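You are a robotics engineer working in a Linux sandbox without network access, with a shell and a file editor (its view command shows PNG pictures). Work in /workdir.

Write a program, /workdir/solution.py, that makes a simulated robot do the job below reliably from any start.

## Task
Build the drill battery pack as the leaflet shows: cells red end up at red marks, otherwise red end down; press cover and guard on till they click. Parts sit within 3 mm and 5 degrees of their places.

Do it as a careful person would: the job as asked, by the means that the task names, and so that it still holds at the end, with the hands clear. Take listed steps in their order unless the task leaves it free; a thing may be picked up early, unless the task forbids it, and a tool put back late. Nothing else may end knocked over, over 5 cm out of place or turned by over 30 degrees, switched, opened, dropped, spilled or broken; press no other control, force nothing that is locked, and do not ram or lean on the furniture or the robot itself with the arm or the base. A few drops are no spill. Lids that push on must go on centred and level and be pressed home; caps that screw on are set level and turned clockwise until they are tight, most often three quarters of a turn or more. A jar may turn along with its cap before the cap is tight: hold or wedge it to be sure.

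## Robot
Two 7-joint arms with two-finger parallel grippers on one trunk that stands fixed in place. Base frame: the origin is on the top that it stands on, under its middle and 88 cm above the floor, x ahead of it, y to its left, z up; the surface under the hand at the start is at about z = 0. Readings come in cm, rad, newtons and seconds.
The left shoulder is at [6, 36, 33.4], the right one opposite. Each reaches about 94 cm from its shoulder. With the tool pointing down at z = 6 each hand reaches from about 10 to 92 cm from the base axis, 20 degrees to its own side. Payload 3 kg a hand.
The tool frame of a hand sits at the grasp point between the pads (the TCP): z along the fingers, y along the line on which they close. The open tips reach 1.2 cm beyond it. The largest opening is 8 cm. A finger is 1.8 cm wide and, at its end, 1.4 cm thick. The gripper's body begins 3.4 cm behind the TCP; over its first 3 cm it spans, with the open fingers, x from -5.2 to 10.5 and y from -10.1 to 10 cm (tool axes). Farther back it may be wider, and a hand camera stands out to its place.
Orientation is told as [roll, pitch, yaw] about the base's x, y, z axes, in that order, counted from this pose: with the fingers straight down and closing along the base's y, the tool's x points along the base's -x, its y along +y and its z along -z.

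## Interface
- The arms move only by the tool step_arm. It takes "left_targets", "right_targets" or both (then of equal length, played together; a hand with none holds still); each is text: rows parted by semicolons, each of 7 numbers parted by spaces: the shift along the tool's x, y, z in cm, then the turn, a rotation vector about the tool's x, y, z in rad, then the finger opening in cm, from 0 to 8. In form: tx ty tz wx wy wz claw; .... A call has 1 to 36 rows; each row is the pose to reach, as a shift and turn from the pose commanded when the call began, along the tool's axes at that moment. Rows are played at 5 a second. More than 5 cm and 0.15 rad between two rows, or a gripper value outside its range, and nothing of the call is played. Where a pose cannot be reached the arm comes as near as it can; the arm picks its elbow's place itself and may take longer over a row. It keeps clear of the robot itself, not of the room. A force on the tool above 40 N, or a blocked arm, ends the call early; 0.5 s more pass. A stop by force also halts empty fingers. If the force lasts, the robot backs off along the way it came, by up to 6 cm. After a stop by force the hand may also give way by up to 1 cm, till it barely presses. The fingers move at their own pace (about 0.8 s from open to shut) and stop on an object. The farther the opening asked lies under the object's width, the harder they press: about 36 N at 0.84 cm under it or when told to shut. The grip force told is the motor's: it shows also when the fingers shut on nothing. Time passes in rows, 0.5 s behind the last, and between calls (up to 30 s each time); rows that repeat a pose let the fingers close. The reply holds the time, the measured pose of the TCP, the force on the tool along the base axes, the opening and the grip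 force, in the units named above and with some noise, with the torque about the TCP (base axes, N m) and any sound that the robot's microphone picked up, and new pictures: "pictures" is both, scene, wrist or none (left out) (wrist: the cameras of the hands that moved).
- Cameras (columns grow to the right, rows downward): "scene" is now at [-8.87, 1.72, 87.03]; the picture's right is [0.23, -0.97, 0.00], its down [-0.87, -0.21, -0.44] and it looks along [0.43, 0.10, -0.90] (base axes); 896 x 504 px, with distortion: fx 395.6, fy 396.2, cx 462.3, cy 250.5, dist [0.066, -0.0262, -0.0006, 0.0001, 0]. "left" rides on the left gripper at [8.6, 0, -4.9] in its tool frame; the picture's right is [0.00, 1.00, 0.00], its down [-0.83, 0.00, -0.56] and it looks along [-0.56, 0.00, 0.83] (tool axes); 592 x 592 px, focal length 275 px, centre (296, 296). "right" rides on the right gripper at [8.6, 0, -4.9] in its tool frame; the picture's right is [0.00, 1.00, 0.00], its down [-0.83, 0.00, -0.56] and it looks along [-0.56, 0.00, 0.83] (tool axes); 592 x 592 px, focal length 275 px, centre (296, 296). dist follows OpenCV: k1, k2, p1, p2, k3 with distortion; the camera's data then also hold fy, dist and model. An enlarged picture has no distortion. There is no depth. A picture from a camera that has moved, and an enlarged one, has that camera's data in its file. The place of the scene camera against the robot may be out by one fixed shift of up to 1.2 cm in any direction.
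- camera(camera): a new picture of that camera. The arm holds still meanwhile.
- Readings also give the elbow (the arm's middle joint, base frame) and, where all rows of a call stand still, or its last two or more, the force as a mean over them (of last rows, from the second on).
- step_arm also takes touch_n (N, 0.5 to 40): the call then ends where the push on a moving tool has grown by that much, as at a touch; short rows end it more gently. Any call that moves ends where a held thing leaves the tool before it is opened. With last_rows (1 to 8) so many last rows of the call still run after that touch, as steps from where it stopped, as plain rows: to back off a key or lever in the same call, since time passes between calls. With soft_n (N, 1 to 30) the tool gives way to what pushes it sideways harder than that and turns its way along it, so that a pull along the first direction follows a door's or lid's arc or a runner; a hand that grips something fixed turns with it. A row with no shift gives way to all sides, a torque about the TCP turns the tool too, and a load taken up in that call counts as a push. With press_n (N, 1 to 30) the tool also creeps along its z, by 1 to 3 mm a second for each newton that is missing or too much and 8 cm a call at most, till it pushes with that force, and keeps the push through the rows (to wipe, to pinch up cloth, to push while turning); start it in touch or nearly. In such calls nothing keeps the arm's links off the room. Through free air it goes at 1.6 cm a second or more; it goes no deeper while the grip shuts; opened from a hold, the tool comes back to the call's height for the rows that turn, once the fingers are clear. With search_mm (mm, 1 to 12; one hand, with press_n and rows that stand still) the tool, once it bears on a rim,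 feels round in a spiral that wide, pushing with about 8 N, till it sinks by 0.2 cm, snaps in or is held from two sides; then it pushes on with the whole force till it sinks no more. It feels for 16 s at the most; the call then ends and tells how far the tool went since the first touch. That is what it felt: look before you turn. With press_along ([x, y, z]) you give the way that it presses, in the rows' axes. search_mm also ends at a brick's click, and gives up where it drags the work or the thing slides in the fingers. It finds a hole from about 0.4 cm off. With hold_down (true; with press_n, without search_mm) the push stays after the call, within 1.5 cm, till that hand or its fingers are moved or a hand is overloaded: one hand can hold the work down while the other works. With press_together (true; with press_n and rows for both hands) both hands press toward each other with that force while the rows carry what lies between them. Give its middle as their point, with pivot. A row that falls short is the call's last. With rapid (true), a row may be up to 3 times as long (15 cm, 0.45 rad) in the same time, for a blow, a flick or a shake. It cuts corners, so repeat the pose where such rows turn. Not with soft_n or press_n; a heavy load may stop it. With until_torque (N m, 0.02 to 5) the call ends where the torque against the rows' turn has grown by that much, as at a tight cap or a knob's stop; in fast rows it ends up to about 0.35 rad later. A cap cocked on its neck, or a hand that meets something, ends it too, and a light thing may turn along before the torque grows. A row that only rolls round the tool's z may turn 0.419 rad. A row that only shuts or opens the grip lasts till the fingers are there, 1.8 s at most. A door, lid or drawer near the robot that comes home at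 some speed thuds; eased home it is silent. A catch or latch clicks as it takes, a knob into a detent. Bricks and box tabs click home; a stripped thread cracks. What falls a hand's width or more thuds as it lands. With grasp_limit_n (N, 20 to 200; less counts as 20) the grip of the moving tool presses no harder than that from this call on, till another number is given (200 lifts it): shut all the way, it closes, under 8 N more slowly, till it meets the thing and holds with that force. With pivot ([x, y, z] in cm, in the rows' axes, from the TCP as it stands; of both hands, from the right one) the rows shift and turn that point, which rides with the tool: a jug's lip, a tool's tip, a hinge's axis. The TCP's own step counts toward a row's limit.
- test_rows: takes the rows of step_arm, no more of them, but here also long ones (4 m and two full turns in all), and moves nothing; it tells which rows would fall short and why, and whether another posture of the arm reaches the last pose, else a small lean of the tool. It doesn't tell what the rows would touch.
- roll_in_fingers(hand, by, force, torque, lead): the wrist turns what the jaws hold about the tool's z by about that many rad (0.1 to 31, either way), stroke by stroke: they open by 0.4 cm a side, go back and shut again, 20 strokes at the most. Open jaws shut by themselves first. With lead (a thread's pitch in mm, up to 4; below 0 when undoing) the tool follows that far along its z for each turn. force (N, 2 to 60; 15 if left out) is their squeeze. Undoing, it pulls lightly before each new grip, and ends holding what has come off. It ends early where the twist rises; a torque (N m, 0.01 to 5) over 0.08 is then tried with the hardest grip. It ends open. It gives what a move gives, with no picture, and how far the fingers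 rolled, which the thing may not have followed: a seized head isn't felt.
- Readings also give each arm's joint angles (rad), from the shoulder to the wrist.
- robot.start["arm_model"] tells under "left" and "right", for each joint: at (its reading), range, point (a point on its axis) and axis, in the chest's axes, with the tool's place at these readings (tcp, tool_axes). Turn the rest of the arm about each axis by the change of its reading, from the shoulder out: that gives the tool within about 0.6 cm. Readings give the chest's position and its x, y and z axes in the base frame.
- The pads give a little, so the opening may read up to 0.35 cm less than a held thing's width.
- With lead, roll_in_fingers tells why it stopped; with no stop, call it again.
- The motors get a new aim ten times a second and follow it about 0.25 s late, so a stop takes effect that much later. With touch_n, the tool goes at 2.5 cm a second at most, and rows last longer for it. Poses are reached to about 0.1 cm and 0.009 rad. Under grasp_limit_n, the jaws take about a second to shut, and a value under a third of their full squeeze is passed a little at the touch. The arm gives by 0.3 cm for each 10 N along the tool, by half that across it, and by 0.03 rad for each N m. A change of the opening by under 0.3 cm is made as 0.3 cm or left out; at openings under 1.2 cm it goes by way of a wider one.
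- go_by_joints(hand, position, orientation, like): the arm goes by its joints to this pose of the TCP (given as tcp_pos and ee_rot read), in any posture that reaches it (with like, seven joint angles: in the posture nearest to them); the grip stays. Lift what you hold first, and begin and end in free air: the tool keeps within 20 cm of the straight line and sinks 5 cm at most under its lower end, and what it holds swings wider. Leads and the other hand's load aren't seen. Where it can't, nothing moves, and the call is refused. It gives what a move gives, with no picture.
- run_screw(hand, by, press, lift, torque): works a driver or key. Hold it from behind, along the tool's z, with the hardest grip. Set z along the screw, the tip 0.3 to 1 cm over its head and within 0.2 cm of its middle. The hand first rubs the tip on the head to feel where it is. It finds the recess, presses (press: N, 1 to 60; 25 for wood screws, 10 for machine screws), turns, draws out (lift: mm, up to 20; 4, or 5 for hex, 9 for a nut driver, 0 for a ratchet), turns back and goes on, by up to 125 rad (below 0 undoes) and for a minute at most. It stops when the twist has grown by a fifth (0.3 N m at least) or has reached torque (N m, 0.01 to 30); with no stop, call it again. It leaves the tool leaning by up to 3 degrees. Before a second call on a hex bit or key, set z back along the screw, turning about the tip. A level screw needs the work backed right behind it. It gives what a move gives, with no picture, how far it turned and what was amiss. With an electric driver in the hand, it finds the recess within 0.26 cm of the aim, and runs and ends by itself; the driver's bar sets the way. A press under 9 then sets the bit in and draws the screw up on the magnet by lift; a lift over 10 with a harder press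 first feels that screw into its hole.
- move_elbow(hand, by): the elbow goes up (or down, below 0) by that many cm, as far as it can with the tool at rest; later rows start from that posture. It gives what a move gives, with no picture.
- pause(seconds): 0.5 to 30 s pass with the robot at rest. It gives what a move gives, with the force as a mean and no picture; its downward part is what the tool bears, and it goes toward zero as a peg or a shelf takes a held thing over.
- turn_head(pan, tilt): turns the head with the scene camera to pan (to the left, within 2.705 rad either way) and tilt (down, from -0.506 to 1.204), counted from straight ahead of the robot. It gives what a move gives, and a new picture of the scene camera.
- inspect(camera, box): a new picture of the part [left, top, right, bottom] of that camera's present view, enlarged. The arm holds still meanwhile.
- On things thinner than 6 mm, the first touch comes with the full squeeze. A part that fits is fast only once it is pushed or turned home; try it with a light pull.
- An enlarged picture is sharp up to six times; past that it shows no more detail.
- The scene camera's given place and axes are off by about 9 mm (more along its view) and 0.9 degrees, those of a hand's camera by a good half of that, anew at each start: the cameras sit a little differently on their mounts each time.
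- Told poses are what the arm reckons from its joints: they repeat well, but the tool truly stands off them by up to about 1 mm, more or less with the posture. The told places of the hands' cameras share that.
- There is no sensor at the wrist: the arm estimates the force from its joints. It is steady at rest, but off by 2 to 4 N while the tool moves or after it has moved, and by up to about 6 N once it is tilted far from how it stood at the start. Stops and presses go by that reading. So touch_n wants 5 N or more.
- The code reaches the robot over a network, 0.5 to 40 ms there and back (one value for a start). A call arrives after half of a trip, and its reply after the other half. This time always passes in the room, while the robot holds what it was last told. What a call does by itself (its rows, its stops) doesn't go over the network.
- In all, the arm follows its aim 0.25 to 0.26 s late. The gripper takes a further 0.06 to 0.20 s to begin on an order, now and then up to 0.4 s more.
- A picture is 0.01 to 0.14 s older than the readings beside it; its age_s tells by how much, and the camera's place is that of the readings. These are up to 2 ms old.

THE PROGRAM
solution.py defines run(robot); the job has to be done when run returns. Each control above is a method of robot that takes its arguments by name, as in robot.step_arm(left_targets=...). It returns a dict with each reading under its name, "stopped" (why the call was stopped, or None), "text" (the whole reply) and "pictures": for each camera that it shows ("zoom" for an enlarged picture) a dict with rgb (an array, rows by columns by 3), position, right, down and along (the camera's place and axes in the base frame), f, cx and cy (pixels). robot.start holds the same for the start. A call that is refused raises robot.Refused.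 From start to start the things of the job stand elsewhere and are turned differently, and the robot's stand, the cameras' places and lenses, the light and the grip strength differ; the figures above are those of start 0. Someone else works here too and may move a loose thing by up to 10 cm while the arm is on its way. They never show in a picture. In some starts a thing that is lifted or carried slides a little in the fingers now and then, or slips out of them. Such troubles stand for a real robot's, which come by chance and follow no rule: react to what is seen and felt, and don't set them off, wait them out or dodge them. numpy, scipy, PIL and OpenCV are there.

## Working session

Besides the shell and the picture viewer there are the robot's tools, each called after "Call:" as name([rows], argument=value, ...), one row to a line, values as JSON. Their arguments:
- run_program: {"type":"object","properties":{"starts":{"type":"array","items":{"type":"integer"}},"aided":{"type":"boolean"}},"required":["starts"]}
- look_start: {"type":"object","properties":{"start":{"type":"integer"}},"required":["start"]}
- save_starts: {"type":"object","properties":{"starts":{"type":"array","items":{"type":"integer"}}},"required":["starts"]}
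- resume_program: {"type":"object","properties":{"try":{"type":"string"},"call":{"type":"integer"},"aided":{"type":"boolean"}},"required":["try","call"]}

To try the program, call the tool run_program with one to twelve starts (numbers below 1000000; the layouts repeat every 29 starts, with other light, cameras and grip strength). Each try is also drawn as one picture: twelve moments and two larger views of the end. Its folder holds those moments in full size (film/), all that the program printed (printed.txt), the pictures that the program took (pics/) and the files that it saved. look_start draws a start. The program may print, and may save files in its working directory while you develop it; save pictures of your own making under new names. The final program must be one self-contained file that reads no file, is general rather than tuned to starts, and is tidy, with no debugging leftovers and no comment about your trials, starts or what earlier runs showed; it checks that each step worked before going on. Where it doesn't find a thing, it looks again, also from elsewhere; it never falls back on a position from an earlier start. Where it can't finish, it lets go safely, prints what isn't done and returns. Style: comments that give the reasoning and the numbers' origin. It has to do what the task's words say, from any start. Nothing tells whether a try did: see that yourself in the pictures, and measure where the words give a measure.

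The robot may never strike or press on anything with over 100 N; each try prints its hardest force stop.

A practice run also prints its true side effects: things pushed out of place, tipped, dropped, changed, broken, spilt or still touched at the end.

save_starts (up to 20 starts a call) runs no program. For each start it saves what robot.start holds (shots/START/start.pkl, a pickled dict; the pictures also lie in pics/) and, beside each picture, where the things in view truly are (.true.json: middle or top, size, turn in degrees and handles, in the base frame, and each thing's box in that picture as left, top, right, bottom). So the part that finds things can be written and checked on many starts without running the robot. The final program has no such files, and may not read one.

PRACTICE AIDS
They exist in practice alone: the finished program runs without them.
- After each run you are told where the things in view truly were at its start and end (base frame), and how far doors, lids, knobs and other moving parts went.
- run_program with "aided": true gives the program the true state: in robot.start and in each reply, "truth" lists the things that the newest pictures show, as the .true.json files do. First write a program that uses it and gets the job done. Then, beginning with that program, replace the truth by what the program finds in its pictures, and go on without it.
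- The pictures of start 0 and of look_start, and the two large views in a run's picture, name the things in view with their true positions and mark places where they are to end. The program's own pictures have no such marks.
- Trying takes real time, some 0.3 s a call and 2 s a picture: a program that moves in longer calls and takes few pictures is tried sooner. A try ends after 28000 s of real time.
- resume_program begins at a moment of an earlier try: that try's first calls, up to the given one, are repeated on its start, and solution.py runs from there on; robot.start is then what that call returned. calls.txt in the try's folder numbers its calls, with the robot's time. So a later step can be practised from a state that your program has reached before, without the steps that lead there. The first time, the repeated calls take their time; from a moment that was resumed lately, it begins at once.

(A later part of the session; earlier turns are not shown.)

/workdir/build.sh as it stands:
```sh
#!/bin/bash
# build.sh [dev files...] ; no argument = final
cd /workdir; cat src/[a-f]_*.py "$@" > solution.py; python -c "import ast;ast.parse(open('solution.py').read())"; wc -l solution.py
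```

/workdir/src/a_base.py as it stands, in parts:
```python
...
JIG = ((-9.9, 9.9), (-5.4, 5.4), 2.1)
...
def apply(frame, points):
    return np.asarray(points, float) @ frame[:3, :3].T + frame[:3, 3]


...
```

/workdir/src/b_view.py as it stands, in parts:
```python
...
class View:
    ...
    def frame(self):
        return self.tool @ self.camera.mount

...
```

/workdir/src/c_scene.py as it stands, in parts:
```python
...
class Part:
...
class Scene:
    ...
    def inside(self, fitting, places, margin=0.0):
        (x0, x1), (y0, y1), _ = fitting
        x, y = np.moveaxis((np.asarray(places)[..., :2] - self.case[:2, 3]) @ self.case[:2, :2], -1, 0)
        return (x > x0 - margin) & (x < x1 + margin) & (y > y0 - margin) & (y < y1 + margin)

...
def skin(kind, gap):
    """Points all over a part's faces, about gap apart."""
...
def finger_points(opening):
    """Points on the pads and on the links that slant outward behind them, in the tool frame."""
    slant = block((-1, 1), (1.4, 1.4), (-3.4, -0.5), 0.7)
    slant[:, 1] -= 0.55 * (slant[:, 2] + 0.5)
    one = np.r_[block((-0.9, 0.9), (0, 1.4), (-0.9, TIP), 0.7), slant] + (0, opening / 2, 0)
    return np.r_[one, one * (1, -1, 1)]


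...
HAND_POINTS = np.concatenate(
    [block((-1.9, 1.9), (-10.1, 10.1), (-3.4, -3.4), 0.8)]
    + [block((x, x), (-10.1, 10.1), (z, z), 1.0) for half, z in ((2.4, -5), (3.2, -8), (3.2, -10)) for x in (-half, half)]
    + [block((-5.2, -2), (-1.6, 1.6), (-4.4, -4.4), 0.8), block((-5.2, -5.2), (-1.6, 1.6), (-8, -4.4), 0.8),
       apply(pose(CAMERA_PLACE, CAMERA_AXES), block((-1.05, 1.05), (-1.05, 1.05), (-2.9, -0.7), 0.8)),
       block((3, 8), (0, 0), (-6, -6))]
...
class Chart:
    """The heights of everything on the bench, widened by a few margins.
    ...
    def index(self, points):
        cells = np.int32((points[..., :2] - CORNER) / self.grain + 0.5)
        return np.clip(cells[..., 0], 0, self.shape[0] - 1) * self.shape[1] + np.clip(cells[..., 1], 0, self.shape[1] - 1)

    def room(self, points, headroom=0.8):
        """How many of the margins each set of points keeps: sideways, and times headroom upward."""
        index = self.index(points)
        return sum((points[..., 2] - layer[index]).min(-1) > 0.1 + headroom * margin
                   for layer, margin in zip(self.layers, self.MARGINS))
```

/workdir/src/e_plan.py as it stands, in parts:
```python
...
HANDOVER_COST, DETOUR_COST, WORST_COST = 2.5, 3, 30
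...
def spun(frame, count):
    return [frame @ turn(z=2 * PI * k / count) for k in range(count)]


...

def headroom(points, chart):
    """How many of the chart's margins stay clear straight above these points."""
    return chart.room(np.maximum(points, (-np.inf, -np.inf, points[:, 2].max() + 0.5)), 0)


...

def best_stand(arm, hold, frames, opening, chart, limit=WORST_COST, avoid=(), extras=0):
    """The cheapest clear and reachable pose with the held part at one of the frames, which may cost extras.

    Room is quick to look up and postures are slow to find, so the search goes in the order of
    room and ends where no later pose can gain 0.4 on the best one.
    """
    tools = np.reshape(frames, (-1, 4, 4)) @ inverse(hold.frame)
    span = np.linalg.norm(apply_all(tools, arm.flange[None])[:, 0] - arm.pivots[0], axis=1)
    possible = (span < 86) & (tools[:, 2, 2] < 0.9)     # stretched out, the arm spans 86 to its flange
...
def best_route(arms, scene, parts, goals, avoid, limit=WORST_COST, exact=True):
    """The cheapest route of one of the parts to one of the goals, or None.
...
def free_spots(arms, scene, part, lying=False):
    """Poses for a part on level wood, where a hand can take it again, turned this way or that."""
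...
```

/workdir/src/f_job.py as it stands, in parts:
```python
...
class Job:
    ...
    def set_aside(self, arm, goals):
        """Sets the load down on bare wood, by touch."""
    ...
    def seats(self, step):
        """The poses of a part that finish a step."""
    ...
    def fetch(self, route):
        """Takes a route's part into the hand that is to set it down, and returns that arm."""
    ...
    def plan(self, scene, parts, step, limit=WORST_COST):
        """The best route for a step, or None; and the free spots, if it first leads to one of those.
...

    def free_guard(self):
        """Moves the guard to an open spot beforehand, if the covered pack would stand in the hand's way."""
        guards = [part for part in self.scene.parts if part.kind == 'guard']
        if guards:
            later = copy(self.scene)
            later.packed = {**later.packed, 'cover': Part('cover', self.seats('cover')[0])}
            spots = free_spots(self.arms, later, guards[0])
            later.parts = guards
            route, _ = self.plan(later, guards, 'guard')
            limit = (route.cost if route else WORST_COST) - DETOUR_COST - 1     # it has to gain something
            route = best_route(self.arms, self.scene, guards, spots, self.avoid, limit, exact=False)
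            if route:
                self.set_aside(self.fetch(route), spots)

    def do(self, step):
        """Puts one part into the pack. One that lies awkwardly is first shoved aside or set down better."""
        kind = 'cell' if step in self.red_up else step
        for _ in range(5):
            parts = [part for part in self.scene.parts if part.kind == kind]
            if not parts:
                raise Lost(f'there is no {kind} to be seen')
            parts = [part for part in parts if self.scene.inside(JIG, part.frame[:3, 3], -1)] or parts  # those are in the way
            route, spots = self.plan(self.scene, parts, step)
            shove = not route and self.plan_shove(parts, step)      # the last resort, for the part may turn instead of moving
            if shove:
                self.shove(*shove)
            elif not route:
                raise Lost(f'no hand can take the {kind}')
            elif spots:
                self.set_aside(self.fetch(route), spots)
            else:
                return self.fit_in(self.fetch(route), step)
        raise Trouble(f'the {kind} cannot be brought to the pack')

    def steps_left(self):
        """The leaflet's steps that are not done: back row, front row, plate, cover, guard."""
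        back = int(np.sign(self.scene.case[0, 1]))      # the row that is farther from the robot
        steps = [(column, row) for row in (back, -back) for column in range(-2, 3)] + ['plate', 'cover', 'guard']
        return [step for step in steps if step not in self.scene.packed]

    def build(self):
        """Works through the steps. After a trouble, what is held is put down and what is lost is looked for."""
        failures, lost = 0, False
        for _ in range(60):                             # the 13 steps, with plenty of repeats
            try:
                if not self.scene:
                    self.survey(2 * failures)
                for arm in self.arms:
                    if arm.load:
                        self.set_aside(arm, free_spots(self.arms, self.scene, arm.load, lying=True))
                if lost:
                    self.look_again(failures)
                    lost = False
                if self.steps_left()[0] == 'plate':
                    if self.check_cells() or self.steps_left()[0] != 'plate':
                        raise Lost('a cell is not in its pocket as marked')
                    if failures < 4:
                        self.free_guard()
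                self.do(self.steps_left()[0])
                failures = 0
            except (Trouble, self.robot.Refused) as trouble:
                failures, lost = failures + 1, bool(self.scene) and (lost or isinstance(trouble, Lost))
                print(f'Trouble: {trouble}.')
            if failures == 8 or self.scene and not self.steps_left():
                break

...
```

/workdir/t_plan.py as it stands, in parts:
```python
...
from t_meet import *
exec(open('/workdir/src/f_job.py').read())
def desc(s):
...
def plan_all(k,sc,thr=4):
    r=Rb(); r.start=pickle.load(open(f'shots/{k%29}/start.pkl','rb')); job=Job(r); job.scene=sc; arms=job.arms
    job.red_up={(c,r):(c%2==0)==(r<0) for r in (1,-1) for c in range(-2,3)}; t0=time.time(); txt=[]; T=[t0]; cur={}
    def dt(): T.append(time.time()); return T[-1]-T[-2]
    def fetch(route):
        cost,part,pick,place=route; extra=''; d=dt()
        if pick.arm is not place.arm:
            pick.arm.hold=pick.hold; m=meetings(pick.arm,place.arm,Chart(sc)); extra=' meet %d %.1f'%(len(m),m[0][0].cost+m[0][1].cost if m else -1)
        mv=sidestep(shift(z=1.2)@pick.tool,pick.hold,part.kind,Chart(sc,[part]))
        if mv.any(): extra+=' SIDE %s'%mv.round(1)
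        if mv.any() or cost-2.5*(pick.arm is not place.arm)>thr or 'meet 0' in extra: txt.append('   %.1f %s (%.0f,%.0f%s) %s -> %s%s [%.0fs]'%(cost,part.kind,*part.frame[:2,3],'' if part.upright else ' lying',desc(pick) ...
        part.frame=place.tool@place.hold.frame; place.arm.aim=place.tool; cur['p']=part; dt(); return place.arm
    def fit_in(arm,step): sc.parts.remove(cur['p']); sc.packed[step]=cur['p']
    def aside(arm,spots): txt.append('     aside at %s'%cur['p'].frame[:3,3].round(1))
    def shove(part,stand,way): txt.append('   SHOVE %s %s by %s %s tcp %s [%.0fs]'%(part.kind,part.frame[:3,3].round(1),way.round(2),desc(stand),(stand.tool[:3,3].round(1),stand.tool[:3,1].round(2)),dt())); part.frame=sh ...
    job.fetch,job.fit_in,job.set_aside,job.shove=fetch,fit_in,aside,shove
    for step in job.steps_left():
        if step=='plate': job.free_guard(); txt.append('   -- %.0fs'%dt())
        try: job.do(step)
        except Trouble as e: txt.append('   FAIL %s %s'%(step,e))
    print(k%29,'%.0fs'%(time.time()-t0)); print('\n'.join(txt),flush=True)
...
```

```bash
cd /workdir && python - <<'E'
p='src/e_plan.py'; s=open(p).read()
a=s.index('def headroom'); b=s.index('def best_stand')
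s=s[:a]+'''def headroom(points, height, chart):
    """How many of the chart's margins stay clear straight above these points, from a height on."""
    return chart.room(np.maximum(points, (-np.inf, -np.inf, height)), 0)


def sidestep(tool, hold, kind, chart):
    """The level shift that takes a part, just raised, from under whatever hangs over it or the shut fingers."""
    load, hand = apply(tool @ hold.frame, skin(kind, 0.8)), apply(tool, HAND_POINTS)
    held = np.r_[load, apply(tool, finger_points(hold.width))]
    best, most = np.zeros(3), (headroom(held, load[:, 2].max(), chart), np.inf)
    for distance, way in product((1.2, 2.4, 3.6), spun(np.eye(4), 16)) if most[0] < 3 else ():
        move = distance * way[:3, 0]
        rooms = chart.room(held + move, 0), chart.room(hand + np.linspace(0, move, 7)[1:, None], 0).min()
        if (min(rooms), max(rooms)) > most:
            best, most = move, (min(rooms), max(rooms))
    return best


'''+s[b:]
open(p,'w').write(s)
p='src/f_job.py'; s=open(p).read()
a=s.index('    def free_guard'); b=s.index('    def do(self')
s=s[:a]+'''    def move_out(self, part, spots, limit=WORST_COST):
        """Takes a part to one of the spots, if that costs less than the limit."""
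        route = best_route(self.arms, self.scene, [part], spots, self.avoid, limit, exact=False)
        if route:
            self.set_aside(self.fetch(route), spots)

    def free_tucked(self):
        """Moves out what lies under something, for the hand needs the room over the empty case to draw it back."""
        chart = Chart(self.scene, self.scene.parts)
        for part in self.scene.parts:
            points = apply(part.frame, skin(part.kind, 0.8))
            if headroom(points, points[:, 2].max() + 2, chart) < 3 and not self.scene.inside(JIG, part.frame[:3, 3]):
                self.move_out(part, free_spots(self.arms, self.scene, part, lying=True))

    def free_guard(self):
        """Moves the guard to an open spot beforehand, if the covered pack would stand in the hand's way."""
        for guard in [part for part in self.scene.parts if part.kind == 'guard']:
            later = copy(self.scene)
            later.packed = {**later.packed, 'cover': Part('cover', self.seats('cover')[0])}
            spots = free_spots(self.arms, later, guard)
            later.parts = [guard]
            route, _ = self.plan(later, [guard], 'guard')
            self.move_out(guard, spots, (route.cost if route else WORST_COST) - DETOUR_COST - 1)    # it has to gain something

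'''+s[b:]
s=s.replace('''                if self.steps_left()[0] == 'plate':
''','''                if not self.scene.packed and failures < 4:
                    self.free_tucked()
                if self.steps_left()[0] == 'plate':
''')
open(p,'w').write(s)
p='t_plan.py'; s=open(p).read()
s=s.replace("        if step=='plate':","        if not sc.packed: job.free_tucked(); txt.append('   -- %.0fs'%dt())\n        if step=='plate':")
open(p,'w').write(s)
E
(python t_plan.py 2 84 49 32 43 0 37 38 40 34 35 36 30 48 > tmp/p1.txt 2>&1 & python t_plan.py 113 136 60 42 39 51 52 55 56 57 119 124 > tmp/p2.txt 2>&1; wait); cat tmp/p1.txt tmp/p2.txt | grep -v '^   [4-7]\.. cell' | grep -v '^   --'
```

```text
2 31s
   11.5 cell (46,15 lying) L c4.1 tilt0.40 yaw-2 gap8.0 -> L c0.5 tilt0.40 yaw-90 SIDE [-3.3 -1.4  0. ] [13s]
     aside at [ 29.2 -25.    1.1]
   8.6 cell (47,46 lying) L c2.0 tilt0.25 yaw23 gap2.6 -> R c1.0 tilt0.00 yaw-90 meet 8 1.1 [1s]
   6.4 guard (24,41) L c3.4 tilt0.75 yaw18 -> L c0.7 tilt0.75 yaw-0 [4s]
26 31s
   11.2 cell (45,15 lying) R c3.8 tilt0.37 yaw2 gap8.0 -> R c1.2 tilt0.36 yaw-0 SIDE [-3.6  0.   0. ] [15s]
     aside at [36.5  9.5  2. ]
   7.2 guard (23,26) R c2.7 tilt0.25 yaw146 gap2.6 -> R c1.2 tilt0.25 yaw-90 [9s]
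     aside at [36.5 -1.   0.9]
20 17s
   16.4 guard (44,15 lying) R c6.9 tilt0.45 yaw-16 gap8.0 -> R c3.3 tilt0.45 yaw-90 SIDE [-2.4  0.   0. ] [5s]
     aside at [ 29.3 -25.    0. ]
   12.4 cell (46,41 lying) L c4.2 tilt0.08 yaw158 gap2.6 -> R c0.7 tilt0.00 yaw-90 meet 10 0.7 [4s]
3 12s
   13.3 guard (44,14 lying) L c5.8 tilt0.45 yaw14 gap2.6 -> L c1.3 tilt0.45 yaw-90 SIDE [-2.2  0.9  0. ] [5s]
     aside at [ 30.7 -25.    0. ]
14 22s
   9.0 cell (46,42 lying) L c1.9 tilt0.26 yaw-3 -> R c1.9 tilt0.00 yaw-90 meet 8 0.8 [1s]
   15.2 guard (21,30 lying) R c6.9 tilt0.45 yaw145 gap8.0 -> R c0.5 tilt0.45 yaw90 [5s]
     aside at [36.5 -5.5  0.9]
0 25s
   13.6 cell (32,51 lying) L c5.0 tilt0.32 yaw97 gap8.0 -> R c1.9 tilt0.00 yaw-90 meet 8 0.8 [2s]
   9.7 guard (42,5) R c3.3 tilt0.25 yaw34 gap2.6 -> R c0.2 tilt0.25 yaw0 [6s]
     aside at [39.5 -8.5  0.9]
8 20s
   13.7 cell (29,47 lying) R c4.7 tilt0.45 yaw79 gap8.0 -> L c0.1 tilt0.00 yaw45 meet 9 1.4 [14s]
     aside at [24.8 -9.   3. ]
9 9s
   4.1 plate (21,-11) R c1.9 tilt0.47 yaw-125 -> R c1.1 tilt0.53 yaw-90 [1s]
   4.8 guard (43,39 lying) L c0.9 tilt0.11 yaw-1 -> L c0.4 tilt0.35 yaw0 [1s]
     aside at [26.3 -8.5  0.9]
11 10s
   9.2 cell (35,47 lying) L c4.3 tilt0.33 yaw86 -> R c1.0 tilt0.00 yaw-90 meet 7 1.3 [1s]
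   4.2 guard (36,1) R c1.7 tilt0.25 yaw-8 -> R c0.8 tilt0.25 yaw90 [2s]
5 12s
   7.6 guard (44,44 lying) L c1.3 tilt0.25 yaw13 gap2.6 -> L c0.1 tilt0.25 yaw0 [2s]
     aside at [ 27.7 -10.    0.9]
6 14s
   5.8 guard (43,21) R c2.0 tilt0.65 yaw177 -> R c0.7 tilt0.65 yaw0 [3s]
7 11s
   4.1 guard (24,17) R c1.7 tilt0.00 yaw92 -> R c0.0 tilt0.00 yaw-0 [3s]
1 7s
19 28s
     aside at [ 29.2 -25.    1.1]
   11.0 guard (22,37) L c8.1 tilt0.75 yaw33 -> L c0.7 tilt0.75 yaw0 [5s]
26 31s
   11.3 cell (45,15 lying) R c4.6 tilt0.33 yaw1 gap8.0 -> R c0.4 tilt0.32 yaw-0 SIDE [-3.6  0.   0. ] [14s]
     aside at [36.6  9.5  2. ]
   7.2 guard (24,26) R c2.7 tilt0.25 yaw146 gap2.6 -> R c1.2 tilt0.25 yaw-90 [10s]
     aside at [36.6 -1.   0.9]
20 15s
   16.6 guard (44,15 lying) R c5.7 tilt0.53 yaw-16 gap8.0 -> R c3.4 tilt0.53 yaw-90 SIDE [-1.7  1.7  0. ] [3s]
     aside at [ 29.2 -26.5   0. ]
   10.1 cell (46,41 lying) L c2.7 tilt0.08 yaw158 gap2.6 -> R c0.7 tilt0.00 yaw-90 meet 5 0.7 [3s]
2 33s
   10.6 cell (46,15 lying) L c3.7 tilt0.36 yaw-1 gap8.0 -> L c0.2 tilt0.36 yaw-90 SIDE [-3.3 -1.4  0. ] [15s]
     aside at [ 29.2 -26.5   1.1]
   9.2 cell (47,46 lying) L c2.7 tilt0.15 yaw23 gap2.6 -> R c1.0 tilt0.00 yaw-90 meet 5 0.7 [2s]
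   6.4 guard (24,41) L c3.4 tilt0.75 yaw18 -> L c0.7 tilt0.75 yaw0 [4s]
13 31s
     aside at [36.5 17.   3. ]
   14.8 cell (30,51 lying) L c5.9 tilt0.45 yaw111 gap2.6 -> R c1.0 tilt0.00 yaw-90 meet 10 0.8 SIDE [-0.8 -0.8  0. ] [3s]
   13.1 guard (43,17) R c5.8 tilt0.45 yaw-42 gap2.6 -> R c0.4 tilt0.45 yaw90 [6s]
     aside at [36.5 -4.   0.9]
10 19s
     aside at [46.9 25.   2.1]
22 15s
   9.8 guard (43,9) L c5.4 tilt0.25 yaw-13 gap8.0 -> L c0.2 tilt0.25 yaw0 [10s]
     aside at [46.9 35.   0. ]
23 16s
   7.5 guard (41,14) L c2.6 tilt0.45 yaw-148 gap8.0 -> L c0.1 tilt0.45 yaw-90 [11s]
     aside at [ 29.2 -17.5   0.9]
26 31s
   11.3 cell (45,15 lying) R c4.6 tilt0.33 yaw2 gap8.0 -> R c0.4 tilt0.32 yaw-0 SIDE [-3.6  0.   0. ] [15s]
     aside at [36.5  9.5  2. ]
   7.2 guard (23,26) R c1.8 tilt0.25 yaw158 gap8.0 -> R c1.2 tilt0.25 yaw-90 [9s]
     aside at [36.5  0.5  0.9]
27 21s
   12.2 guard (19,28 lying) R c4.1 tilt0.45 yaw170 gap8.0 -> R c0.2 tilt0.45 yaw-90 [5s]
     aside at [ 35.1 -13.1   0.9]
28 19s
   15.3 guard (21,31 lying) R c7.0 tilt0.45 yaw137 gap8.0 -> R c0.5 tilt0.45 yaw90 [4s]
     aside at [36.6 -5.5  0.9]
3 9s
   11.5 guard (44,14 lying) L c5.8 tilt0.45 yaw14 gap2.6 -> L c0.5 tilt0.45 yaw-90 SIDE [-2.2  0.9  0. ] [4s]
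     aside at [ 29.1 -26.4   0. ]
8 18s
   12.9 cell (29,47 lying) R c3.3 tilt0.45 yaw80 gap8.0 -> L c0.1 tilt0.00 yaw45 meet 19 1.2 [13s]
     aside at [24.8 -9.   3. ]
   4.3 guard (28,-3 lying) L c1.0 tilt0.50 yaw-89 -> L c0.0 tilt0.25 yaw0 [1s]
     aside at [ 26.3 -13.5   0.9]
```

```bash
cd /workdir && ./build.sh src/dev_hooks.py
```

```text
1902 solution.py
```

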